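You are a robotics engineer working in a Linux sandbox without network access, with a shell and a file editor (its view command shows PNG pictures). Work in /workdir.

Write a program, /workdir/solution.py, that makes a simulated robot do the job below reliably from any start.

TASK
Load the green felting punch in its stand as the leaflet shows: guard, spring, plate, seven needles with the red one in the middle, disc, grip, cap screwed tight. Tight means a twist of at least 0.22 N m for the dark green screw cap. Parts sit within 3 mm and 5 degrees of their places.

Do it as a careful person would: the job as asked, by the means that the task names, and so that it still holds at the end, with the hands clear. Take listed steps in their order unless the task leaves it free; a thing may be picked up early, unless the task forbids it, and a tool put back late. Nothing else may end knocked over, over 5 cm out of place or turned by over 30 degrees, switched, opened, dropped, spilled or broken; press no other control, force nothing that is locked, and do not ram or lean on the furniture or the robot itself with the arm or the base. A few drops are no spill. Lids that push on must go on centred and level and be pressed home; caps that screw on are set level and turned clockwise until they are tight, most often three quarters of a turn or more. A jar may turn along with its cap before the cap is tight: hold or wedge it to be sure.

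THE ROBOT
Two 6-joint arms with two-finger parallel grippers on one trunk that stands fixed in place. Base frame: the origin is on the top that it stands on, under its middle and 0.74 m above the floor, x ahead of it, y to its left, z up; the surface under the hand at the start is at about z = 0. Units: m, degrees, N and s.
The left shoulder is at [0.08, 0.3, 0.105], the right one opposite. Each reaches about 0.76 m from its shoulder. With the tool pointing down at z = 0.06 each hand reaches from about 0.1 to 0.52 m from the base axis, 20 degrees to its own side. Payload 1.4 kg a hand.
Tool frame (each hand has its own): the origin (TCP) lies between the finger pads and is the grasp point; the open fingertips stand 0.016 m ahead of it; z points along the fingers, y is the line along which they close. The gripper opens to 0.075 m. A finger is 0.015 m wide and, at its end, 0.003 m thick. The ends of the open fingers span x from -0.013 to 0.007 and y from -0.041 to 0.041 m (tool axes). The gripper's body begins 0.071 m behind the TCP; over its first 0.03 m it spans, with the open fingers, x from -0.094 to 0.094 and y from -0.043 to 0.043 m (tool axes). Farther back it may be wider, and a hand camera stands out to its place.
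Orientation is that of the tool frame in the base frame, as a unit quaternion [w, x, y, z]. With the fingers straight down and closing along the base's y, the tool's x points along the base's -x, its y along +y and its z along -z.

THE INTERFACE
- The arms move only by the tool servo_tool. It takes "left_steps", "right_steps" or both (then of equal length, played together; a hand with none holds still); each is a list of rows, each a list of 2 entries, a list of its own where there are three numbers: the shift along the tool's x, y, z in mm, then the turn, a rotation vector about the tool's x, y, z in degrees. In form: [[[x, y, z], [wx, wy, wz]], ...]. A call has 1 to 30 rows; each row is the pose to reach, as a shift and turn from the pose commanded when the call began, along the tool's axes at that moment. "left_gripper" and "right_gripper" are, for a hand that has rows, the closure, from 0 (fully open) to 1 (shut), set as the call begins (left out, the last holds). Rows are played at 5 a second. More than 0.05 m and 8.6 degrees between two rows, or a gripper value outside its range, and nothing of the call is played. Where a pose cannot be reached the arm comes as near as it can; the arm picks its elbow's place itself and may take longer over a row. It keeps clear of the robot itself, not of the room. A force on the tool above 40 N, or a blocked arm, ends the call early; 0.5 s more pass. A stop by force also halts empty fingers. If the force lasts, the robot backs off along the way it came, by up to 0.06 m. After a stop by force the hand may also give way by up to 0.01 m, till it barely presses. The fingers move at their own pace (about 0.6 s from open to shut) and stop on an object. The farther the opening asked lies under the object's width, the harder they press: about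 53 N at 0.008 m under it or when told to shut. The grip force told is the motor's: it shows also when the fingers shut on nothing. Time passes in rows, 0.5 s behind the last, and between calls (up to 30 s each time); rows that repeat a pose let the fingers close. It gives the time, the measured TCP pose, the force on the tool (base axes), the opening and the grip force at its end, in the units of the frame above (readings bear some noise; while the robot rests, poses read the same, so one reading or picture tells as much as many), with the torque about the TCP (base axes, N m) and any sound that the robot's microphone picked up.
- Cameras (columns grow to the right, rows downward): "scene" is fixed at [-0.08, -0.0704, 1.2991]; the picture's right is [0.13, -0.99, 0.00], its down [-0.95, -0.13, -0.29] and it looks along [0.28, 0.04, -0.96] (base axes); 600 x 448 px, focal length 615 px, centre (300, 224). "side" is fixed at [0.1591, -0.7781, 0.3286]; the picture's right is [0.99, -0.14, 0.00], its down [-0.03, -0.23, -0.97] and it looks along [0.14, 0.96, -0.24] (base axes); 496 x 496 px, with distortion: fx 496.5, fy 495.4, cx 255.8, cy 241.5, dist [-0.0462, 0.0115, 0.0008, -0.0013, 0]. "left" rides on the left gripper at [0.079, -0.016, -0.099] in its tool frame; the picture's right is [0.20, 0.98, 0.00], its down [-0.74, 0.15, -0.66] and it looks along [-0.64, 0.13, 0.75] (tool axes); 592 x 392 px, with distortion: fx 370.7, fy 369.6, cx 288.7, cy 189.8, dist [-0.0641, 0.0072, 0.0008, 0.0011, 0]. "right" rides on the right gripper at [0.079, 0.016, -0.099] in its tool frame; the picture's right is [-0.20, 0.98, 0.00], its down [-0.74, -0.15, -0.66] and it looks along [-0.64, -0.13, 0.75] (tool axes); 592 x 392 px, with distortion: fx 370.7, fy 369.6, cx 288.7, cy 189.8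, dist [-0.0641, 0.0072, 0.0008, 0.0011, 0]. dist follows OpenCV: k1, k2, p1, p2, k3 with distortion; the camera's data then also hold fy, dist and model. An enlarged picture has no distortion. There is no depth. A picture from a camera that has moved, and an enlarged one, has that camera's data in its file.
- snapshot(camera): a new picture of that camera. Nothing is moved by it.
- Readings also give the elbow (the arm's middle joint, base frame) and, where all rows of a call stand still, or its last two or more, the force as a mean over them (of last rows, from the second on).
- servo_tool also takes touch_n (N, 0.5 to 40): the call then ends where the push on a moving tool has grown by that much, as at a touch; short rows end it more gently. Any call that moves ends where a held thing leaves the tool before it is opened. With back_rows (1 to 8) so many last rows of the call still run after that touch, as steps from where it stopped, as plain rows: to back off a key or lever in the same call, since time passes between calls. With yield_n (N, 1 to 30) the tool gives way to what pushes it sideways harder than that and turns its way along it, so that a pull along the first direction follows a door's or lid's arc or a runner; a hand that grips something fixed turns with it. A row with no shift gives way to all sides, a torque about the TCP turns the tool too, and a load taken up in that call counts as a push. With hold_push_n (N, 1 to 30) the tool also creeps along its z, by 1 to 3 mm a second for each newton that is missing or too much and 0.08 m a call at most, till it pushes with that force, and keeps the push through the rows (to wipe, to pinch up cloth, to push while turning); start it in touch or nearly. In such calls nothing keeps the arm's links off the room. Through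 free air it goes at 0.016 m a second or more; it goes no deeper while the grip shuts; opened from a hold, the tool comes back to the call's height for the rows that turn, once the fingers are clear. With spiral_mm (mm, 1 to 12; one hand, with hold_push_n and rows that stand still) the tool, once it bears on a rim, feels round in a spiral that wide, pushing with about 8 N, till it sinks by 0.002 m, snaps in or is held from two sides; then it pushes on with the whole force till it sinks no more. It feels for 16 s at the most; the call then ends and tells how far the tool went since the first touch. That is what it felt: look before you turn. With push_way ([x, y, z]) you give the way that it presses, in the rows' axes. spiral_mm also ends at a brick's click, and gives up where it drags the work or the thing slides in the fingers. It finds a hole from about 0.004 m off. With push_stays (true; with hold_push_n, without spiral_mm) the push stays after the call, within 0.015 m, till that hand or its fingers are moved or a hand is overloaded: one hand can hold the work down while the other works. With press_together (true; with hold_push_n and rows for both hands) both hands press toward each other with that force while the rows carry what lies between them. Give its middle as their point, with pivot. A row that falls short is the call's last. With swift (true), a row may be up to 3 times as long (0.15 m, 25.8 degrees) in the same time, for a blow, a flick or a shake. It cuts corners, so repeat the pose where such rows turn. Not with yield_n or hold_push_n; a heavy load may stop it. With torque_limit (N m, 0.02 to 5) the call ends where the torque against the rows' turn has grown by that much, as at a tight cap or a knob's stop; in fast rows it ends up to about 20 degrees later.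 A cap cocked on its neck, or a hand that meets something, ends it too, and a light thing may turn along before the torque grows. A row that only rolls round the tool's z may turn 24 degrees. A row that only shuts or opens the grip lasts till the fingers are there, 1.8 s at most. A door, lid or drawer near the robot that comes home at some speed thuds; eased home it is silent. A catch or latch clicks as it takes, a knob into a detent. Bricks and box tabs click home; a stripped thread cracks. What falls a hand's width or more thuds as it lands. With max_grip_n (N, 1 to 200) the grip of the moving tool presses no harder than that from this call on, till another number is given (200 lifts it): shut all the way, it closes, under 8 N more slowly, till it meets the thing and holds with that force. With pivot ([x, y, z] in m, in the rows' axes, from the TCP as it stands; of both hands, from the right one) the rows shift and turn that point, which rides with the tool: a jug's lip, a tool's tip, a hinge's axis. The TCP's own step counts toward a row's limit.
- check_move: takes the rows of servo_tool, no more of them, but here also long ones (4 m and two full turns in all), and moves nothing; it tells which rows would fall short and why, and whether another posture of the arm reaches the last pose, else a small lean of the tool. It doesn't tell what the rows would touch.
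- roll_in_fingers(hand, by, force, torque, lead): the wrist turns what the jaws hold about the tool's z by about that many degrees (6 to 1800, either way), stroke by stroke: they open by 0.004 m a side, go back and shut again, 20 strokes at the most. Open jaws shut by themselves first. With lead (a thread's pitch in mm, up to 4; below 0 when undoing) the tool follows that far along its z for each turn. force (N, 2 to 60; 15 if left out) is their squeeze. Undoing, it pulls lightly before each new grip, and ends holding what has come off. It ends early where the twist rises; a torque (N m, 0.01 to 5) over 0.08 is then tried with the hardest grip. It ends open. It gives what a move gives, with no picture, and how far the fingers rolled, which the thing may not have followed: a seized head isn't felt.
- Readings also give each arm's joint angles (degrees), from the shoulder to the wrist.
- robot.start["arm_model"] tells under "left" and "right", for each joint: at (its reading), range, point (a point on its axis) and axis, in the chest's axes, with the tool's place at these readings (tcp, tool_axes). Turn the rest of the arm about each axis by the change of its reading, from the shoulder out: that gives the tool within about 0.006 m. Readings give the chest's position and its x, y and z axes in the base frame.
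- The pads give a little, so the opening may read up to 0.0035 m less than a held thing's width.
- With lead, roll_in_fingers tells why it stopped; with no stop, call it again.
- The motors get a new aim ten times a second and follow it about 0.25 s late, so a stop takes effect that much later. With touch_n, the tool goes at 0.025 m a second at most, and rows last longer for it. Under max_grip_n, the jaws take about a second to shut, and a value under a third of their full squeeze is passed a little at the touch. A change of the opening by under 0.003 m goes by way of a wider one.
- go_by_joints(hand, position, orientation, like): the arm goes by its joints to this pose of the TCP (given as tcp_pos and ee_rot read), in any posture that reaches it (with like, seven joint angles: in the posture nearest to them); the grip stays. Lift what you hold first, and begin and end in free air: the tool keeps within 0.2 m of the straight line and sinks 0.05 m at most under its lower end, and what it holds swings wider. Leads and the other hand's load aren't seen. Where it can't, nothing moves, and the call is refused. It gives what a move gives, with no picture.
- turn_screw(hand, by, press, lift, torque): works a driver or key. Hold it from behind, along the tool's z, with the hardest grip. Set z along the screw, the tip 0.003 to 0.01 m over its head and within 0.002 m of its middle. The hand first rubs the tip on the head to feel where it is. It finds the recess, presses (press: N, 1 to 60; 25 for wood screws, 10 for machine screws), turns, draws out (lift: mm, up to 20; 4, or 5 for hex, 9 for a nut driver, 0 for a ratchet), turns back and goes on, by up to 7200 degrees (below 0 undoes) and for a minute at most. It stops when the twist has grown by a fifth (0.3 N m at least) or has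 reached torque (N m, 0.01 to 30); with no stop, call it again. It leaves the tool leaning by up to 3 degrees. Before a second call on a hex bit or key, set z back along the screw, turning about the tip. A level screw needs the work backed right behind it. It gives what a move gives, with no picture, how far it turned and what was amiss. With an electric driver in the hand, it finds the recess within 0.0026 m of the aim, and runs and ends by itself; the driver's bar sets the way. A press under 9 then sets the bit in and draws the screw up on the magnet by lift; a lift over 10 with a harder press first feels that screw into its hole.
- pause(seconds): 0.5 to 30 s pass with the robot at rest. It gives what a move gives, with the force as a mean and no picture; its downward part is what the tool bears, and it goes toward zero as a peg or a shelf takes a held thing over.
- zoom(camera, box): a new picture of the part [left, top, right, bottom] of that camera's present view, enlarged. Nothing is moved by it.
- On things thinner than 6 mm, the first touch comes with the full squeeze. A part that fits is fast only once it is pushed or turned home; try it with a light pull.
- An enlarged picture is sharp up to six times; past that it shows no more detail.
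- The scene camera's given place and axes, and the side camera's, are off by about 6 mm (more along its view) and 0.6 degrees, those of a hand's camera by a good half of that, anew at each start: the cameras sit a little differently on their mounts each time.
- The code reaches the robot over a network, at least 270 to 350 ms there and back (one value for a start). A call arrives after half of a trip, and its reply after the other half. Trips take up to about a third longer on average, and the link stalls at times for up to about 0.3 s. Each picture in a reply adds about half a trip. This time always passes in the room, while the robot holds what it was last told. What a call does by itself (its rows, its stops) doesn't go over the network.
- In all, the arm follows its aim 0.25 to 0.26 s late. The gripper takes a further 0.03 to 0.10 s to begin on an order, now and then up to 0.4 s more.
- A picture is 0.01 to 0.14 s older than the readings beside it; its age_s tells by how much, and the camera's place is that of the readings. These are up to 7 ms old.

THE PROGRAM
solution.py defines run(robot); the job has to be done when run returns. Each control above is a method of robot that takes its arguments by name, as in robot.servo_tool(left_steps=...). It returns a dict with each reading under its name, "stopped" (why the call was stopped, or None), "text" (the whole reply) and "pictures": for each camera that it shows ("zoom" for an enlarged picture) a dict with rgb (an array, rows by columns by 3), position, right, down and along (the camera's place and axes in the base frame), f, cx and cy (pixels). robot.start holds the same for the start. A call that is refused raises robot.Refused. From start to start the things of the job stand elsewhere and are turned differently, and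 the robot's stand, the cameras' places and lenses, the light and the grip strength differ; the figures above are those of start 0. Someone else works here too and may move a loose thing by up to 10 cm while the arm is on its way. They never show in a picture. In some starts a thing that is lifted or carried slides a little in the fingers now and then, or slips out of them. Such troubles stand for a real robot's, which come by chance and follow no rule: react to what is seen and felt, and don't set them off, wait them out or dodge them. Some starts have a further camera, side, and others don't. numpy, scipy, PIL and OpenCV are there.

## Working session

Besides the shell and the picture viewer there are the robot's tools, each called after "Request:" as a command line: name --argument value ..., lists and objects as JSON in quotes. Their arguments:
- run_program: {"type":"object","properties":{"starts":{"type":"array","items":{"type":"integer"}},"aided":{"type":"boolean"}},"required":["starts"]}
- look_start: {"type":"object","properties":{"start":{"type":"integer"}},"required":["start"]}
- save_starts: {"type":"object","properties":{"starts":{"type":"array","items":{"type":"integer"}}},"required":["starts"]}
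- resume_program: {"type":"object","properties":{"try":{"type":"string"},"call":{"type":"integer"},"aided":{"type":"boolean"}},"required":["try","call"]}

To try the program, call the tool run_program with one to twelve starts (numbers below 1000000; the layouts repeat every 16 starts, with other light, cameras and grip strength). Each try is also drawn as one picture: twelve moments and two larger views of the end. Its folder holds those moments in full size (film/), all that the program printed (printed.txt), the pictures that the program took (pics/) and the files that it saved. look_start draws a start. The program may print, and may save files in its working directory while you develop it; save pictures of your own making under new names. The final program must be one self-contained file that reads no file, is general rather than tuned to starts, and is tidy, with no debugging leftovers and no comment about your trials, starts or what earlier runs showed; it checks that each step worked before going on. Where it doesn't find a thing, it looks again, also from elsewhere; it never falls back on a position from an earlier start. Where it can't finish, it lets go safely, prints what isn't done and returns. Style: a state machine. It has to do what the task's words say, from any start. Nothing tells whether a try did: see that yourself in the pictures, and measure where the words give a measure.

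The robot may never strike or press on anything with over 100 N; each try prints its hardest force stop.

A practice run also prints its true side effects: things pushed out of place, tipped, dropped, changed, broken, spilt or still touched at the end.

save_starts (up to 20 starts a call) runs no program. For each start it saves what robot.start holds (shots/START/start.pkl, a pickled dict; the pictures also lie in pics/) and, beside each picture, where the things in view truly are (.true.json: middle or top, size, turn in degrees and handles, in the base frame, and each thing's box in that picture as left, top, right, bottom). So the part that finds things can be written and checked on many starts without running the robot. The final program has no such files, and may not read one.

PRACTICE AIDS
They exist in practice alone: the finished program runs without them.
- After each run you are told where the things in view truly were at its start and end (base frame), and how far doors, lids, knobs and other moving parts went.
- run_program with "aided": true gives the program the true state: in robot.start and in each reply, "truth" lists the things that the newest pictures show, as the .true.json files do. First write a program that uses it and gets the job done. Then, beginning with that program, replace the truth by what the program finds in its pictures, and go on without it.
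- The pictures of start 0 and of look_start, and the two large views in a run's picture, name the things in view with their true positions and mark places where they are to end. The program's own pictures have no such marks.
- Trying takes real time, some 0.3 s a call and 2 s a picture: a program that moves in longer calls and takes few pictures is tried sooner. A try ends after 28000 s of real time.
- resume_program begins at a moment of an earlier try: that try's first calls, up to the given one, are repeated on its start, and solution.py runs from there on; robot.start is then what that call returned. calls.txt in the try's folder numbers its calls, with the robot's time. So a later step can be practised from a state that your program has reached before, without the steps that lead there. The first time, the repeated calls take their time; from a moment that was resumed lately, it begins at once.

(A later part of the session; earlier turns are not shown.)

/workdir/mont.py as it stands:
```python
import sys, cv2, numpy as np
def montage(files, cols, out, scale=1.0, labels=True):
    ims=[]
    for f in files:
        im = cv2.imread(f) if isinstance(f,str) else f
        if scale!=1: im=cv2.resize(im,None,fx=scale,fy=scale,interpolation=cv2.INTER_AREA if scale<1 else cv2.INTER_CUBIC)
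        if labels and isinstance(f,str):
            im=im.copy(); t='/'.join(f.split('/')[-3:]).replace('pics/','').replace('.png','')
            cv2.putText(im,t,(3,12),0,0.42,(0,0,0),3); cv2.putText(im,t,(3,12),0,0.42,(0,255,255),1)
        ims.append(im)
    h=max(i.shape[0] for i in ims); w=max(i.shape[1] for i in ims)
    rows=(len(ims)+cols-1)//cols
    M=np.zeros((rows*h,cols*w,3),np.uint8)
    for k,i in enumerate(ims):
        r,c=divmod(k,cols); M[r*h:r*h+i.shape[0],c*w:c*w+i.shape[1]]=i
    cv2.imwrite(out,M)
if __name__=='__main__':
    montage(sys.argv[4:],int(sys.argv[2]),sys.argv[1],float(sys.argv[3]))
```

```bash
cd /workdir && cat src/arm.py
```

```text
class Arm:
    """One arm: its readings, the command that its motors hold, and what is known of its errors."""

    PLAY = np.array([0.13, 0.02, 0.02, 0.02, 0.10, 0.12])
    LAG = np.array([[0.33, 1.0, 0.85, 0.75, 0.6, 0.58], [0.33, 0.55, 0.65, 0.6, 0.6, 0.58]])
    ERROR_SPREAD = np.array([2.5, 2.5, 2.5, 2.5, 2.5, 4.0, 12.0, 12.0, 6.0, 0.3])

    def __init__(self, side, start):
        self.side = side
        self.kin = Kinematics(start["arm_model"][side], np.round(start["chest position"], 3))
        self.q = np.array(start[f"{side}_joint angles"])[Kinematics.JOINTS]
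        self.slack = np.zeros(6)
        self.read(start)
        self.command = self.q.copy()
        self.lag = self.LAG.copy()
        self.errors = np.zeros(len(self.ERROR_SPREAD))
        self.sightings = []
        self.told_mount = inv(self.kin.forward(self.q)) @ camera_pose(start["pictures"][side])
        self.mount = self.told_mount
        self.load = np.zeros((0, 4))
        outward = np.sign(self.kin.base[1])
        self.rest = self.kin.inverse(pose(hand_axes(outward * 35, 30), [270, outward * 445, 250]))

    def read(self, reply):
        """Take in what the motors tell; the links follow them with some play."""
        w, x, y, z = reply[f"{self.side}_ee_rot"]
        axes = Rotation.from_quat([x, y, z, w]).as_matrix()
        q = self.kin.inverse(pose(axes, np.array(reply[f"{self.side}_tcp_pos"]) * 1000))
        self.q, self.slack = q, np.clip(self.slack - (q - self.q), -self.PLAY, self.PLAY)
        self.opening = reply[f"{self.side}_gripper_width"] * 1000
        self.force = np.array(reply[f"{self.side}_wrist_force"])
        self.moment = np.array(reply[f"{self.side}_moment"])

    def offsets(self, q, errors=None):
        """True minus told joint angles: fixed offsets, and a shoulder that sags as it leans out."""
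        errors = self.errors if errors is None else errors
        return errors[:6] + np.array([0, errors[9] * q[1] / 30, 0, 0, 0, 0])

    def tool(self, q=None, errors=None):
        """The true tool pose for told joint angles."""
        q = self.q + self.slack if q is None else q
        errors = self.errors if errors is None else errors
        return shifted(self.kin.forward(q + self.offsets(q, errors)), errors[6:9])

    def solve(self, T):
        """The told joint angles for a true tool pose."""
        q = self.kin.inverse(shifted(T, -self.errors[6:9]))
        return q - self.offsets(q - self.offsets(q))

    def jacobian(self, point):
        """Motion of a point (mm) and turn of the tool (degrees) per degree of each joint."""
        J = self.kin.jacobian(self.q + self.offsets(self.q), point - self.errors[6:9])
        return np.vstack([np.radians(J[:3]), J[3:]])

    def rows(self, commands):
        steps = [inv(self.kin.forward(self.command)) @ self.kin.forward(q) for q in commands]
        return [[T[:3, 3].tolist(), np.degrees(rotvec(T[:3, :3])).tolist()] for T in steps]

    def learn(self, seen, known, height, doubt=0.0, spin=1e3):
        """Refine the arm's errors: the hand's camera has seen a thing whose pose is known within doubt mm."""
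        tool = self.tool()
        seen, known = seen @ upright(UP * height), known @ upright(UP * height)
        ray = unit(seen[:3, 3] - (tool @ self.mount)[:3, 3])
        spread = 0.2 * np.eye(3) + 0.8 * np.outer(ray, ray) + doubt**2 * np.diag([1, 1, 0])
        weights = np.linalg.inv(np.linalg.cholesky(spread)), 1 / np.radians([0.8, 0.8, spin])
        self.sightings.append((self.q + self.slack, inv(tool) @ seen, known, *weights))
        self.errors = least_squares(self.misfit, self.errors, x_scale=self.ERROR_SPREAD, max_nfev=8).x

    def misfit(self, errors):
        terms = [errors / self.ERROR_SPREAD]
        for q, in_hand, known, shift_weight, turn_weight in self.sightings:
            T = self.tool(q, errors) @ in_hand
            miss = np.r_[shift_weight @ (T - known)[:3, 3], turn_weight * rotvec(T[:3, :3] @ known[:3, :3].T)]
            terms.append(miss / (1 + miss**2 / 9) ** 0.25)
        return np.concatenate(terms)

    def hand(self, T, opening=None):
        """Balls (x, y, z, radius) that fill the hand and its load."""
        fingers = FINGER + [0, (self.opening if opening is None else opening) / 2, 0, 0]
        balls = np.vstack([PALM, fingers, fingers * [1, -1, 1, 1], self.load])
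        return np.c_[apply(T, balls[:, :3]), balls[:, 3]]

    def limbs(self, q):
        """Balls that fill the arm from its foot to its wrist."""
        links = self.kin.links(q + self.offsets(q))
        return np.array([[*apply(links[k], self.kin.points[k] + at) + self.errors[6:9], radius]
                         for k, at, radius in LIMBS])


FINGER = np.array([(3, 1.5, 14, 2.5), (-4, 1.5, 14, 2.5), (2, 2.5, 4, 4), (-7, 2.5, 4, 4), (-17, 2.5, -2, 4),
                   (1, 4, -10, 5), (-12, 4, -12, 5), (-26, 4, -14, 5), (-2, 8, -30, 8), (-20, 8, -30, 8),
                   (-38, 7, -32, 8), (-5, 10, -55, 11), (-30, 10, -55, 11), (-55, 9, -55, 11)])
PALM = np.array([(85, 0, -105, 30), (45, 0, -113, 17), (10, 0, -117, 13), (-44, 0, -120, 32), (-44, 0, -165, 32),
                 *((x, y, -82, 18) for x in (-10, -44, -78) for y in (-28, 0, 28)), (-82, 0, -105, 18)])
LIMBS = [(0, (0, 0, -35), 48), (0, (15, 0, 10), 48), *((1, (0, 0, z), 40) for z in (0, 50, 100, 150, 200)),
         (2, (0, 0, 0), 55), *((2, (x, 0, 60), 38) for x in (20, 70, 120, 170)), (3, (0, 0, 0), 48),
         (4, (0, 0, 60), 42)]
UPPER_LIMBS = 8


class Block:
    """An obstacle: an upright prism whose plan is a rectangle (half sides) grown by a radius."""

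    def __init__(self, T, half, radius, height):
        self.back, self.half, self.radius, self.height = inv(T), np.array(half), radius, height

    def clearance(self, balls):
        p = apply(self.back, balls[:, :3])
        outside = np.abs(p[:, :2]) - self.half
        beside = np.linalg.norm(np.maximum(outside, 0), axis=1) + np.minimum(outside.max(1), 0) - self.radius
        above = p[:, 2] - self.height
        distance = np.hypot(np.maximum(beside, 0), np.maximum(above, 0)) + np.minimum(np.maximum(beside, above), 0)
        return (distance - balls[:, 3]).min()


def gap(balls, others):
    return (cdist(balls[:, :3], others[:, :3]) - balls[:, 3:] - others[:, 3]).min()


class Trouble(Exception):
    """A step did not go as planned."""


class Rig:
    """Moves the arms against their joints' friction, round obstacles, and takes pictures."""

    SUBSETS = [list(c) for n in range(1, 7) for c in itertools.combinations(range(6), n)]
    SCATTER = 0.11

    def __init__(self, robot):
        self.robot = robot
        self.arms = [Arm(side, robot.start) for side in ("left", "right")]

    def other(self, arm):
        return self.arms[arm is self.arms[0]]

    def play(self, arm, commands, **options):
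        """Play joint commands, one a row. Returns why the call was stopped, if it was."""
        rows = []
        for before, q in zip([arm.command, *commands], commands):
            distance, angle = apart(arm.kin.forward(before), arm.kin.forward(q))
            rows += list(np.linspace(before, q, int(max(distance / 45, angle / 8)) + 2)[1:])
        for first in range(0, len(rows), 30):
            part = rows[first:first + 30]
            reply = self.robot.servo_tool(**{f"{arm.side}_steps": arm.rows(part)}, **options)
            arm.command = part[-1]
            for each in self.arms:
                each.read(reply)
            if reply["stopped"] or "out of reach" in reply["text"]:
                note("STOP", [l for l in reply["text"].split("\n") if not l.startswith(("left_", "right_", "chest", "time", "left j", "right j"))])  #dev
                self.take_hold(arm)
                return reply["stopped"] or "out of reach"
        return None

    def take_hold(self, arm):
        """After a call that ended early, make the command known again by setting it to the reading."""
        told = arm.kin.forward(arm.q)
        x, y, z, w = Rotation.from_matrix(told[:3, :3]).as_quat()
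        arm.command = arm.q
        with contextlib.suppress(self.robot.Refused):
            arm.read(self.robot.go_by_joints(hand=arm.side, position=(told[:3, 3] / 1000).tolist(),
                                             orientation=[w, x, y, z]))

    def follow(self, arm, path, wait=1, free=True, **options):
        """Lead the joints along a path, each commanded as far ahead as friction holds it back."""
        before, path = arm.q, np.array(path)
        way, mark, commands = np.zeros(6), arm.q + arm.slack, []
        for q in path:
            turned = np.abs(q - mark) > 0.03
            way, mark = np.where(turned, np.sign(q - mark), way), np.where(turned, q, mark)
            lead = np.where(way > 0, arm.lag[1], arm.lag[0]) + arm.PLAY
            commands.append(q + np.where(way == 0, -arm.slack, way * lead))
        stopped = self.play(arm, commands + commands[-1:] * wait, **options)
        record("follow", side=arm.side, before=before, path=path, way=way, command=arm.command, q=arm.q, slack=arm.slack, free=free, stopped=stopped, wait=wait)  #dev
        if stopped and free:
            raise Trouble(f"the {arm.side} arm was stopped: {stopped}")
        for j in np.flatnonzero(way) if free else ():
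            k, behind = int(way[j] > 0), (arm.command - arm.q)[j] * way[j]
            gain = 0.5 if abs(arm.q - before)[j] < 5 else 0.15
            arm.lag[k, j] = np.clip(arm.lag[k, j] + gain * (behind - arm.lag[k, j]), 0.1, 1.8 * arm.LAG[k, j])
        return stopped

    def line(self, arm, goal, pace=12.0, **options):
        """Move the tool straight to a pose, by pace mm a row at most."""
        start = arm.tool()
        distance, angle = apart(start, goal)
        count = int(max(distance / pace, angle / 5)) + 1
        step = np.r_[(goal - start)[:3, 3], rotvec(goal[:3, :3] @ start[:3, :3].T)]
        shares = np.r_[0.3, np.arange(1, count), count - 0.3, count] / count if count > 1 else [1.0]
        path = [arm.solve(moved(start, step * share, start[:3, 3])) for share in shares]
        if min(arm.kin.margin(q) for q in path) < 1:
            raise Trouble(f"a pose is beyond the {arm.side} arm's reach")
        return self.follow(arm, path, **options)

    def trim(self, arm, goal, point, weights=(1, 1, 0.3, 0.6, 0.6, 0.1), tries=5):
        """Close in on a pose with as few joints as will do, as each that moves adds its own scatter."""
        weights = np.array(weights)
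        for _ in range(tries):
            now = arm.tool()
            turn = np.degrees(rotvec(goal[:3, :3] @ now[:3, :3].T))
            miss = np.r_[apply(goal, point) - apply(now, point), turn] * weights
            J = arm.jacobian(apply(now, point)) * weights[:, None]
            least, step = miss @ miss - 0.04, None
            for joints in self.SUBSETS:
                angles = np.linalg.lstsq(J[:, joints], miss, rcond=None)[0]
                cost = ((J[:, joints] @ angles - miss) ** 2).sum() + ((self.SCATTER * J[:, joints]) ** 2).sum()
                if cost < least:
                    least, step = cost, angles @ np.eye(6)[joints]
            note("   trim", miss / weights, step)  #dev
            if step is None:
                break
            self.follow(arm, [arm.q + arm.slack + step])

    def room(self, arm, q, blocks, opening=None, other=None):
        """Free space round an arm in a posture, less the wider berth that the robot gives itself."""
        hand, limbs = arm.hand(arm.tool(q), opening), arm.limbs(q)
        moving = np.vstack([hand, limbs[3:]])
        other = self.bulk(self.other(arm)) if other is None else other
        return min(gap(hand, limbs[:UPPER_LIMBS]) - 8, gap(moving, other) - 15, 10 * (arm.kin.margin(q) - 2.5),
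                   *(block.clearance(moving) for block in blocks))

    def bulk(self, arm, q=None):
        q = arm.q if q is None else q
        return np.vstack([arm.hand(arm.tool(q)), arm.limbs(q)])

    def legs(self, arm, stations):
        """Rows that ease from posture to posture."""
        path = []
        for a, b in zip(stations, stations[1:]):
            poses = [arm.kin.forward(q) for q in np.linspace(a, b, 5)]
            distance, angle = np.sum([apart(A, B) for A, B in zip(poses, poses[1:])], 0)
            count = int(max(distance / 36, angle / 6.5)) + 1
            path += [a + (b - a) * share for share in np.r_[np.arange(count) + 0.5, count] / count if distance > 0.5]
        return path

    def allowed(self, arm, path):
        """Whether the robot finds every posture of a path in reach and clear of itself."""
        picked = path[::-(len(path) // 30 + 1)][::-1]
        try:
            return "short" not in self.robot.check_move(**{f"{arm.side}_steps": arm.rows(picked)})["text"]
        except self.robot.Refused:
            return False

    def route(self, arm, goal, blocks):
        """A clear path to a posture: straight in joint space, or with the shoulder drawn back on the way."""
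        start, other = arm.q + arm.slack, self.bulk(self.other(arm))
        ends = [(arm.tool(q)[:3, 3], self.room(arm, q, blocks, other=other)) for q in (start, goal)]

        def clear(q):
            point = arm.tool(q)[:3, 3]
            wanted = min(15, *(room - 2 + 0.1 * np.linalg.norm(point - end) for end, room in ends))
            return self.room(arm, q, blocks, other=other) >= wanted

        def detours(q):
            tucked = np.r_[q[0], arm.rest[1:]]
            lifted = [q - [0, lift, 0, 0, 0, 0] for lift in (8, 18, 30)]
            over = arm.solve(raised(arm.tool(q), 70))
            return [[], [over], *([p] for p in lifted), [tucked], [over, tucked], [lifted[1], tucked]]

        plans = [[start, *out, *back[::-1], goal] for out in detours(start) for back in detours(goal)]
        for plan in sorted(plans, key=lambda plan: np.abs(np.diff(plan, axis=0)).max(1).sum() + 3 * len(plan)):
            path = self.legs(arm, plan)
            between = [(a + b) / 2 for a, b in zip(path, path[1:])]
            if all(map(clear, path + between)) and (not path or self.allowed(arm, path)):
                return path
        return None

    def travel(self, arm, goal, blocks):
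        """Go to a posture; the other arm makes way if it has to."""
        path, other = self.route(arm, goal, blocks), self.other(arm)
        if path is None and (aside := self.route(other, other.rest, blocks)):
            self.follow(other, aside)
            path = self.route(arm, goal, blocks)
        if path is None:
            raise Trouble(f"the {arm.side} arm has no clear way")
        if path:
            self.follow(arm, path, wait=2)

    def grip(self, arm, opening, force=200.0):
        """Set the jaws to an opening (mm), squeezing no harder than a force."""
        closure = float(np.clip(1 - opening / 75, 0, 1))
        self.play(arm, [arm.q] * 2, **{f"{arm.side}_gripper": closure}, max_grip_n=force)

    def zoom(self, camera, T, point, radius):
        """An enlarged picture that shows a ball round a point, for a camera that stands at T."""
        lens = self.robot.start["pictures"][camera]
        size = np.array(lens["rgb"].shape[1::-1])
        p = apply(inv(T), point)
        half = size / 2 * np.clip(2 * lens["f"] * radius / p[2] / size.min(), 1 / 6, 1)
        middle = np.clip([lens["cx"], lens["cy"]] + lens["f"] * p[:2] / p[2], half, size - half)
        box = [int(round(edge)) for edge in (*(middle - half), *(middle + half))]
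        return View(self.robot.zoom(camera=camera, box=box)["pictures"]["zoom"])

    def look(self, arm, point, radius):
        """A hand camera's view of a point, placed where the camera truly is."""
        view = self.zoom(arm.side, arm.tool() @ arm.mount, point, radius)
        view.T = arm.tool() @ arm.mount
        return view

    def vantage(self, arm, target, cost, blocks, other, berth=12.0, extent=22.0):
        """The posture of least cost(bearing, elevation, distance) whose camera has a free view of a target."""
        options = []
        for toward, elevation, swerve, lean in itertools.product(
                range(-150, 151, 10), range(20, 75, 8), (-25, -12, 0, 12, 25), range(0, 61, 8)):
            ray = np.r_[np.cos(np.radians([toward, toward - 90])) * np.cos(np.radians(elevation)),
                        -np.sin(np.radians(elevation))]
            axes = hand_axes(toward + swerve, lean)
            x, y, z = ray @ axes @ arm.mount[:3, :3]
            if abs(x) < 0.5 * z and abs(y) < 0.3 * z:
                options += [(cost(toward, elevation, distance) + 0.5 * abs(x), ray, axes, distance)
                            for distance in (150, 180, 215, 250, 290, 340)]
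        for _, ray, axes, distance in sorted(options, key=lambda option: option[0]):
            q = arm.solve(pose(axes, target - ray * distance - axes @ arm.mount[:3, 3]))
            if arm.kin.margin(q) > 5 and self.sees(arm, q, target, extent, other) and self.room(arm, q, blocks, other=other) > berth:
                return q
        raise Trouble(f"the {arm.side} camera has no place to look from")

    def sees(self, arm, q, target, extent, other):
        """Whether neither the arm's own fingers nor the other arm hide a target."""
        T = arm.tool(q)
        eye = (T @ arm.mount)[:3, 3]
        sight = np.linspace([*eye, 0], [*target, extent], 24)[5:]
        far = other[np.linalg.norm(other[:, :3] - target, axis=1) > 70]
        return gap(sight, np.vstack([arm.hand(T)[3:], far])) > 0
```

```bash
cd /workdir && cat src/job.py src/dev.py lib.py fake.py
```

```text
@dataclass(frozen=True)
class Part:
    """A part of the punch. Heights are those of its foot above the table."""

    name: str
    shape: object
    width: float   # between the jaws
    bite: float    # how far the fingertips reach below its top
    mouth: float   # where it first meets the parts before it
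    seat: float    # where it rests when it is home
    spin: float = 0.01   # how far its turn about its own axis may be fitted


PARTS = {part.name: part for part in (
    Part("guard", GUARD, 34.0, 5.0, 92, 19),
    Part("spring", SPRING, 32.6, 8.0, 92, 54, spin=30.0),
    Part("plate", PLATE, 39.2, 10.0, 92, 80, spin=20.0),
    Part("disc", DISC, 32.8, 8.0, 105, 102),
    Part("grip", GRIP, 50.4, 13.0, 116, 60),
    Part("cap", CAP, 48.8, 24.0, 116, 80))}
FINGERTIP = np.array([[5.0, 0.0, 16.7], [-5.8, 0.0, 16.1]])


def grasp_pose(top, bite, heading, lean):
    """The tool pose whose fingertips reach by bite below the top of an upright part, centred on its axis."""
    axes = hand_axes(heading, lean)
    patch = FINGERTIP.mean(0) - np.array([0.17, 0, 0.47]) * bite
    return pose(axes, np.r_[(top - axes @ patch)[:2], top[2] - bite - (FINGERTIP @ axes[2]).min()])


class Job:
    def __init__(self, robot):
        self.rig = Rig(robot)
        self.places = {}
        self.fitted = {}

    def blocks(self, without=None):
        """The obstacles on the table."""
        blocks = [Block(np.eye(4), (2000, 2000), 0, 0), Block(np.eye(4), (0, 0), 48, 45),
                  Block(np.eye(4), (0, 0), 38, 115), Block(upright([-70, 0, 0]), (65, 0), 26, 900)]
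        for name, T in self.places.items():
            if name == "barrel":
                top = max([92] + [apply(P, [0, 0, PARTS[n].shape.high])[2] for n, P in self.fitted.items()])
                blocks += [Block(T, (41, 61), 0, 12), Block(T, (37, 43), 0, 56)]
                blocks += [Block(T, (0, 0), 26, top)] if without != name else []
            elif name == "rack":
                blocks += [Block(T, (26, 112), 0, 8), Block(T, (16, 112), 0, 46)]
                blocks += [Block(T, (2, 90), 3, 88)] if without != name else []
            elif name == "leaflet":
                blocks.append(Block(T @ pose(rot([0, 0.42, 0]), [0, 0, 0]) @ upright([30, 0, 0]), (30, 212), 0, 300))
            elif name != without:
                blocks.append(Block(T, (0, 0), PARTS[name].shape.radius, PARTS[name].shape.high))
        return blocks

    def survey(self):
        rig = self.rig
        T = {t['name']: t for t in rig.robot.start['truth']}
        lens = rig.robot.start['pictures']['scene']
        for x, y in itertools.product((60, 330), (-220, 30, 280)):
            rig.zoom('scene', camera_pose(lens), [x, y, 0], 165); T.update({t['name']: t for t in DEV['last']['truth']})
        names = dict(barrel='green punch barrel', rack='beech needle rack', leaflet='punch leaflet', guard='clear guard tube', spring='guard spring', plate='white needle plate', disc='black pressure disc', grip='orange grip ring', cap='dark green screw cap')
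        for n, m in names.items():
            if m in T and n not in self.fitted: self.places[n] = upright(np.array(T[m]['centre']) * [1000, 1000, 0], T[m]['yaw'] + 90 * (n in ('barrel', 'rack', 'leaflet'))) @ upright([-97 * (n == 'leaflet'), 0, 0])

    def find_mount(self, arm):
        """Place a hand's camera on its hand by the sight of the open fingers."""
        view = self.rig.look(arm, arm.tool()[:3, 3], 40)
        view.T = arm.told_mount
        T, support = find(view, Jaws(arm.opening), np.eye(4), tilt=0.35, spin=0.35, span=12, depths=range(-9, 10, 3))
        note("mount", arm.side, T[:3, 3], support); show("mount", [view], [(Jaws(arm.opening), T)])  #dev
        arm.mount = inv(T) @ arm.told_mount
        return support

    def calibrate(self, arm):
        rig, barrel = self.rig, self.places["barrel"]
        target = apply(barrel, [0, 0, 78])
        radial = bearing(target[:2] - arm.kin.base)
        for swerve, slope, far in ((0, 44, 250), (0, 52, 170), (-35, 36, 190), (0, 28, 240), (35, 40, 180), (0, 68, 200)):
            first = not arm.sightings
            q = rig.vantage(arm, target, lambda b, e, d: abs(b - radial - swerve) / 20 + abs(e - slope) / 10 + abs(d - far) / 40,
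                            self.blocks(), rig.bulk(rig.other(arm)), berth=30 if first else 18, extent=30)
            rig.travel(arm, q, self.blocks())
            view = rig.look(arm, target, 85 if first else 45)
            T, support = find(view, BARREL, barrel, spin=10, span=60 if first else 20, tilts=(-6, 0, 6) if first else (0,),
                              spins=(-7, 0, 7) if first else (0,), depths=range(-24, 25, 8) if first else range(-8, 9, 4))
            note("calibrate", arm.side, q, apply(T, [0, 0, 78]) - target, np.degrees(rotvec(T[:3, :3])), support); show("cal", [view], [(BARREL, T)])  #dev
            if support > 0.65:
                arm.learn(T, barrel, 85, spin=1.0)
        note("errors", arm.side, arm.errors, arm.misfit(arm.errors)[10:].reshape(-1, 6).std(0))  #dev

    def plan_place(self, arm, part, held, headings):
        """The tool pose that holds a part over the barrel with most room, out of some headings."""
        rig, best = self.rig, (0.0, None)
        other = rig.other(arm)
        centre, bulk = self.places["barrel"][:3, 3], rig.bulk(other, other.rest)
        for rank, turn in enumerate(headings):
            T = upright(centre + UP * part.mouth, turn) @ inv(held)
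            room = min(rig.room(arm, arm.solve(raised(T, height)), self.blocks("barrel"), other=bulk) for height in (28, -5))
            if min(room, 15) - 0.5 * rank > best[0]:
                best = min(room, 15) - 0.5 * rank, turn
            if room >= 15:
                break
        return best[1]

    def turns(self, arm, held):
        """Turns of a held part about the barrel's axis, those first that keep the hand in line with its arm."""
        radial = bearing(self.places["barrel"][:2, 3] - arm.kin.base)
        straight = radial - (bearing(held[1, :2]) - 90)
        return [straight + np.sign(arm.kin.base[1]) * swerve for swerve in (0, -15, 15, -30, 30, -45, 45)]

    def plan_grasp(self, part, top):
        rig, options = self.rig, []
        for arm, lean, heading in itertools.product(rig.arms, range(5, 51, 5), range(-180, 180, 10)):
            reach = top[:2] - arm.kin.base
            cost = abs(lean - 20) / 5 + abs(wrap(heading - bearing(reach))) / 30 + max(np.linalg.norm(reach) - 330, 0) / 60
            options.append((cost, arm, lean, heading))
        best, blocks = (np.inf,), self.blocks(part.name)[1:]
        for cost, arm, lean, heading in sorted(options, key=lambda option: option[0]):
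            if cost >= best[0]:
                break
            T, other = grasp_pose(top, part.bite, heading, lean), rig.other(arm)
            postures = [arm.solve(raised(T, height)) for height in (0, part.bite + 25)]
            if min(map(arm.kin.margin, postures)) < 4:
                continue
            room = min(rig.room(arm, q, blocks, part.width + 12, rig.bulk(other, other.rest)) for q in postures)
            cost += 0.1 * max(10 - room, 0) ** 2
            held = inv(T) @ upright(top - UP * part.shape.high)
            if room > 0 and cost < best[0] and self.plan_place(arm, part, held, self.turns(arm, held)) is not None:
                best = cost, arm, lean, heading
        if len(best) == 1:
            raise Trouble(f"no hand can take the {part.name}")
        note("grasp plan", part.name, best[0], best[1].side, best[2:])  #dev
        return best[1:]

    def pick(self, part):
        rig, shape = self.rig, part.shape
        known = self.places[part.name]
        top = apply(known, [0, 0, shape.high])
        arm, lean, heading = self.plan_grasp(part, top)
        self.arm, other = arm, rig.other(arm)
        hover = arm.solve(grasp_pose(top, -25, heading, lean))
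        if min(rig.room(arm, q, ()) for q in (hover, arm.solve(grasp_pose(top, part.bite, heading, lean)))) < 15:
            rig.travel(other, other.rest, self.blocks())
        rig.grip(arm, part.width + 12)
        rig.travel(arm, hover, self.blocks())
        view = rig.look(arm, apply(known, [0, 0, shape.high / 2]), 45)
        jaws = [(Jaws(arm.opening), arm.tool())]
        spins = range(-180, 180, 30) if part.name == "spring" else range(-30, 30, 10) if part.name == "plate" else (0,)
        T, support = find(view, shape, known, jaws, tilt=0.5, spin=part.spin, span=20, spins=spins, keep=5)
        note("seen", part.name, (T - known)[:3, 3], tilt_of(T), support); show("see " + part.name, [view], [(shape, T)], jaws)  #dev
        if support < 0.4:
            raise Trouble(f"the {part.name} is not where it was")
        in_hand = inv(arm.tool()) @ T
        if support > 0.65:
            arm.learn(T, pose(levelled(T), known[:3, 3]), shape.high, doubt=3.0)
        T = arm.tool() @ in_hand
        top = apply(T, [0, 0, shape.high])
        grasp = grasp_pose(top, part.bite, heading, lean)
        over = raised(grasp, part.bite + 6)
        rig.line(arm, over, pace=6)
        rig.trim(arm, over, FINGERTIP[0], tries=3)
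        self.lower(arm, (arm.tool() - grasp)[2, 3])
        note("at grasp", (arm.tool() - grasp)[:3, 3])  #dev
        self.held = inv(arm.tool()) @ pose(levelled(T), top - UP * shape.high)
        self.held[1, 3] = 0
        rig.grip(arm, 0, force=25)
        note("gripped", arm.opening)  #dev
        del self.places[part.name]
        arm.load = np.array([[*apply(self.held, [0, 0, shape.high / 2]), np.hypot(shape.radius, shape.high / 2)]])
        rig.line(arm, raised(arm.tool(), 30))

    def lower(self, arm, depth, **options):
        return self.rig.line(arm, raised(arm.tool(), -depth), pace=max(1.5, depth / 8), **options)

    def stack(self):
        return [(BARREL, self.places["barrel"])] + [(PARTS[n].shape, T) for n, T in self.fitted.items() if n not in ("guard", "spring")]

    def barrel_view(self, arm, height, radius, others=()):
        """A view of the barrel's top, placed so that the barrel appears exactly where it stands."""
        barrel = self.places["barrel"]
        view = self.rig.look(arm, apply(barrel, [0, 0, height]), radius)
        others = [*others, *self.stack()[1:], *((Jaws(each.opening), each.tool()) for each in self.rig.arms)]
        T, support = find(view, BARREL, barrel, others, tilt=0.1, spin=0.3, span=8, depths=(0,))
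        shift = apply(barrel, [0, 0, 90]) - apply(T, [0, 0, 90])
        note("  register", arm.side, shift, support)  #dev
        if support > 0.5:
            view.T = shifted(view.T, shift)
        return view

    def measure(self, part):
        arm, shape = self.arm, part.shape
        guess = arm.tool() @ self.held
        top = apply(guess, [0, 0, shape.high])[2]
        views = [self.barrel_view(each, (top + 65) / 2, max((top - 65) / 2 + 14, 35), [(shape, guess)]) for each in (arm, self.rig.other(arm))]
        others = self.stack() + [(Jaws(part.width), arm.tool())]
        T, support = find_in_pair(views, shape, guess, others, tilt=3, spin=part.spin, span=8, keep=2)
        note("measure", part.name, "foot", (T - self.places["barrel"])[:3, 3], "tilt", np.degrees(T[:2, 2]), "change", (T - guess)[:3, 3], np.array(support)); show("measure " + part.name, views, [(shape, T), self.stack()[0]], others)  #dev
        self.held = inv(arm.tool()) @ T
        return T

    def place(self, part):
        rig, arm, shape = self.rig, self.arm, part.shape
        other, centre = rig.other(arm), self.places["barrel"][:3, 3]
        turn = self.plan_place(arm, part, self.held, self.turns(arm, self.held))
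        goal = lambda height: upright(centre + UP * height, turn) @ inv(self.held)
        hover = arm.solve(goal(part.mouth + 25))
        bulk = np.vstack([rig.bulk(arm, hover), rig.bulk(arm, arm.solve(goal(part.mouth - 20)))])
        own = bearing(centre - (goal(part.mouth) @ arm.mount)[:3, 3])
        rig.grip(other, 75)
        watch = rig.vantage(other, centre + UP * (part.mouth + 8), lambda b, e, d: abs(abs(wrap(b - own)) - 90) / 20 + abs(e - 30) / 12 + d / 80,
                            self.blocks(), bulk, extent=35)
        if rig.room(arm, hover, ()) < 5:
            rig.travel(other, other.rest, self.blocks())
        rig.travel(arm, hover, self.blocks())
        rig.travel(other, watch, self.blocks())
        rig.line(arm, goal(part.mouth + 12), pace=4)
        self.measure(part)
        rig.line(arm, goal(part.mouth + 5), pace=2)
        for _ in range(3):
            rig.trim(arm, goal(part.mouth + 5), self.held[:3, 3])
            T = self.measure(part)
            if np.linalg.norm(T[:2, 3] - centre[:2]) < 0.7 and tilt_of(T) < 1.5:
                break
        end = max(part.seat, 92 + 1 + part.bite - shape.high) if part.name in ("guard", "spring") else part.seat + 1
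        end = 89 if part.name == "cap" else end
        for height in (part.mouth - 4, end):
            now = arm.tool() @ self.held
            if now[2, 3] > height + 1:
                self.lower(arm, now[2, 3] - max(height, end), free=False)
                note("lowered", (arm.tool() @ self.held)[:3, 3] - centre, arm.force)
                T = self.measure(part)
                if part.name in ("guard", "spring"):
                    rig.trim(arm, goal(T[2, 3]), apply(self.held, [0, 0, shape.high]), tries=3)
        rig.grip(arm, part.width + 10)
        arm.load = np.zeros((0, 4))
        rig.line(arm, raised(arm.tool(), max(35, part.mouth + 45 - arm.tool()[2, 3])))
        views = [self.barrel_view(each, 90, 40) for each in (arm, other)]
        T, support = find_in_pair(views, shape, upright(centre + UP * part.seat, turn), self.stack(), tilt=3, spin=part.spin, span=6, keep=2)
        note("placed", part.name, T[:3, 3] - centre, tilt_of(T), np.array(support), [(t['centre'], t['tilt'], t['foot_top_z']) for t in DEV['last']['truth'] if part.name in t['name']]); show("placed " + part.name, views, [(shape, T)], self.stack())  #dev
        self.fitted[part.name] = T if min(support) > .5 else upright(centre + UP * part.seat, turn)


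def run(robot):
    job = Job(robot); rig = job.rig
    for arm in rig.arms:
        job.find_mount(arm)
        rig.travel(arm, arm.rest, [Block(np.eye(4), (2000, 2000), 0, 90)])
    job.survey()
    for arm in rig.arms:
        job.calibrate(arm)
        rig.travel(arm, arm.rest, job.blocks())
    for part in PARTS.values():
        for k in range(2):
            try:
                job.pick(part); break
            except Trouble as e:
                note(e)
                for arm in rig.arms: rig.travel(arm, arm.rest, job.blocks())
                job.survey()
        job.place(part)
    for arm in rig.arms: rig.travel(arm, arm.rest, job.blocks())


import os, pickle, time, json
np.set_printoptions(precision=2, suppress=True, linewidth=190)
DEV = dict(calls=[], records=[], n=0, time=0, truth={}, log=None, dir='dbg')
def note(*a):
    if DEV['log'] is None: DEV['log'] = open('notes.txt', 'w')
    print(f"[{DEV['n']}]", *[round(float(x), 2) if isinstance(x, (float, np.floating)) else x for x in a], file=DEV['log'], flush=True)
def record(kind, **k): DEV['records'].append(dict(k, kind=kind, n=DEV['n']))
def show(tag, views, items=(), others=()):
    os.makedirs(DEV['dir'], exist_ok=True); ims = []
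    record('show', tag=tag, views=[v.T for v in views], poses=[T for _, T in items])
    for view in views:
        im = np.ascontiguousarray(view.rgb[:, :, ::-1]).copy()
        for k, (sh, T) in enumerate(items):
            p, t = visible_outline(view, sh, T, [o for o in list(items) + list(others) if o[0] is not sh])
            for u in view.project(apply(T, p)): cv2.circle(im, tuple(np.round(u * 16).astype(int)), 10, [(255, 0, 255), (0, 255, 255), (255, 128, 0)][k % 3], -1, cv2.LINE_AA, 4)
        ims.append(im[::-1, ::-1] if view.T[2, 1] > 0 else im)
    h = max(i.shape[0] for i in ims)
    cv2.imwrite(f"{DEV['dir']}/{DEV['n']:04d}_{tag.replace(' ', '_')}.jpg", np.hstack([np.pad(i, ((0, h - i.shape[0]), (0, 0), (0, 0))) for i in ims]), [cv2.IMWRITE_JPEG_QUALITY, 92])
class Recorder:
    def __init__(s, robot):
        s.r, s.start, s.Refused = robot, robot.start, robot.Refused
        s.file = open('calls.pkl', 'wb'); pickle.dump(robot.start, s.file)
    def __getattr__(s, name):
        def call(**k):
            try: r = getattr(s.r, name)(**k)
            except s.Refused as e:
                pickle.dump((name, k, str(e)), s.file); note('REFUSED', name, e); raise
            DEV['n'] += 1; DEV['time'] = r.get('time', DEV['time']); DEV['last'] = r
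            keep = dict(r, pictures={c: dict(p, rgb=cv2.imencode('.png', p['rgb'])[1]) for c, p in r.get('pictures', {}).items()})
            pickle.dump((name, k, keep), s.file); s.file.flush()
            return r
        return call
_run = run
def run(robot):
    t = time.time()
    try: _run(Recorder(robot))
    finally:
        pickle.dump(DEV['records'], open('records.pkl', 'wb')); note('real', time.time() - t, 'cpu', time.process_time())
import pickle,sys,glob,os,json,time
exec(compile(''.join(open(f'/workdir/src/{n}.py').read() for n in ('kin','vis','shapes','arm','scene','job','dev') if os.path.exists(f'/workdir/src/{n}.py')),'/workdir/solution.py','exec'))
from mont import montage
DEV['dir']='/workdir/v/dbg'; DEV['log']=sys.stdout
def calls(run):
    f=open(f'/workdir/runs/{run}/calls.pkl','rb'); start=pickle.load(f); out=[None]
    while True:
        try: c=pickle.load(f)
        except Exception: return start,out
        if not isinstance(c[2],str): out.append(c)
def pic(c):
    p=list(c[2]['pictures'].values())[0]; return dict(p,rgb=cv2.imdecode(p['rgb'],1))
def recs(run): return pickle.load(open(f'/workdir/runs/{run}/records.pkl','rb'))
def overlay(view,items,scale=1,others=()):
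    im=cv2.resize(view.rgb[:,:,::-1],None,fx=scale,fy=scale,interpolation=cv2.INTER_CUBIC)
    for k,(sh,T) in enumerate(items):
        p,t=visible_outline(view,sh,T,others)
        for u in (view.project(apply(T,p))+.5)*scale-.5: cv2.circle(im,tuple(np.round(u*16).astype(int)),12,(255,0,255),-1,cv2.LINE_AA,4)
    return np.ascontiguousarray(im[::-1,::-1]) if view.T[2,1]>0 else im
import inspect
def tune(make,samples,keys=None,its=10,tilt=3,spin=.01,shift=5,reach0=4):
    d={k:p.default for k,p in inspect.signature(make).parameters.items()}; ks=keys or list(d)
    for it in range(its):
        sh=make(**d); shs=[make(**{**d,k:d[k]+.001}) for k in ks]; A=np.eye(len(ks))*2.; b=np.zeros(len(ks)); sup=[]
        reach=reach0 if it<3 else 2 if it<6 else 1
        for x in samples:
            v,T,oth=x
            if shift>.01: T,_=fit([v],sh,T,oth,spin=spin,tilt=tilt,shift=shift,reaches=(reach/5,)); x[1]=T
            eye=apply(inv(T),v.eye); p,t=visible_outline(v,sh,T,oth)
            if len(p)<5: continue
            uv,nn=in_picture(v,T,p,t); o,c=nearest_edges(v,uv,nn,reach); w=c/(1+(o/(.7*reach))**2)**2; sup.append(np.mean(c*(abs(o)<1)))
            Jp=edge_jacobian(v,apply(T,p),nn,apply(T,[0,0,sh.high])); Jd=[]
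            for s2 in shs:
                p2=s2.outline(eye)[0]; p2=p2[cdist(p,p2).argmin(1)]; Jd.append(np.clip(((v.project(apply(T,p2))-uv)*nn).sum(1)/.001,-30,30))
            Jd=np.array(Jd).T; P=np.diag(1/np.r_[[shift]*3,np.radians([tilt]*3)]**2)
            Hpp=Jp.T@(Jp*w[:,None])+P; Hpd=Jp.T@(Jd*w[:,None]); gp=Jp.T@(w*o)
            A+=Jd.T@(Jd*w[:,None])-Hpd.T@np.linalg.solve(Hpp,Hpd); b+=Jd.T@(w*o)-Hpd.T@np.linalg.solve(Hpp,gp)
        for k,s in zip(ks,np.linalg.solve(A,b)): d[k]+=s
    print({k:round(float(x),2) for k,x in d.items()},len(samples),np.round(np.percentile(sup,[10,50,90]),2)); return make(**d)
# dry run: ideal kinematic robot, blank pictures, vision stubbed
import sys,pickle,os,json,glob,time
os.makedirs('/tmp/fake',exist_ok=True); src=open('/workdir/solution.py').read(); os.chdir('/tmp/fake')
exec(compile(src,'/workdir/solution.py','exec'))
class Fake:
    class Refused(Exception): pass
    def __init__(s,st):
        s.start=pickle.load(open(f'/workdir/shots/{st}/start.pkl','rb'))
        s.start['truth']=[t for k in (st%16,st%16+16) for f in glob.glob(f'/workdir/shots/{k}/pics/*.true.json') for t in json.load(open(f))['things']]
        if st%16 in(1,13): s.start['truth'].append(dict(name='green punch barrel',centre=[.265,.02,.07] if st==1 else [.215,-.03,.07],yaw=-90))
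        s.A={h:Arm(h,s.start) for h in('left','right')}; s.T={h:a.kin.forward(a.q) for h,a in s.A.items()}; s.w={h:.075 for h in s.A}; s.t=0
    def reply(s):
        r=dict(stopped=None,text='',time=s.t,truth=s.start['truth'])
        for h,T in s.T.items():
            x,y,z,w=Rotation.from_matrix(T[:3,:3]).as_quat(); r.update({h+'_ee_rot':[w,x,y,z],h+'_tcp_pos':T[:3,3]/1000,h+'_gripper_width':s.w[h],h+'_wrist_force':[0,0,0],h+'_moment':[0,0,0]})
        return r
    def servo_tool(s,**k):
        for h in s.T:
            if h+'_steps' in k: a,b=k[h+'_steps'][-1]; s.T[h]=s.T[h]@pose(rot(np.radians(b)),a); s.t+=.9+.2*len(k[h+'_steps'])
            if h+'_gripper' in k: s.w[h]=.075*(1-k[h+'_gripper']) or s.w[h]-.012
        return s.reply()
    def check_move(s,**k): s.t+=.3; return dict(text='ok')
    def zoom(s,camera,box):
        p=dict(s.start['pictures'][camera]); s.t+=.5
        if camera in s.T: C=s.T[camera]@s.A[camera].told_mount; p.update(position=C[:3,3]/1000,right=C[:3,0],down=C[:3,1],along=C[:3,2])
        return dict(pictures=dict(zoom=p),truth=s.start['truth'])
Arm.LAG=Arm.LAG*0+.06; Arm.PLAY=Arm.PLAY*0
find=lambda v,s,T,*a,**k:(T,.9)
find_in_pair=lambda v,s,T,*a,**k:(T,[.9,.9])
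show=lambda *a,**k:None
for st in sys.argv[1:]:
    DEV.update(n=0,log=None); t=time.time(); f=Fake(int(st))
    try: run(f)
    except Trouble as e: print('TROUBLE',e)
    print(st,DEV['n'],round(f.t),round(time.time()-t),' '.join(l.split('plan')[1].strip() for l in open('notes.txt') if 'grasp plan' in l),[l for l in open('notes.txt') if ' no ' in l])
```

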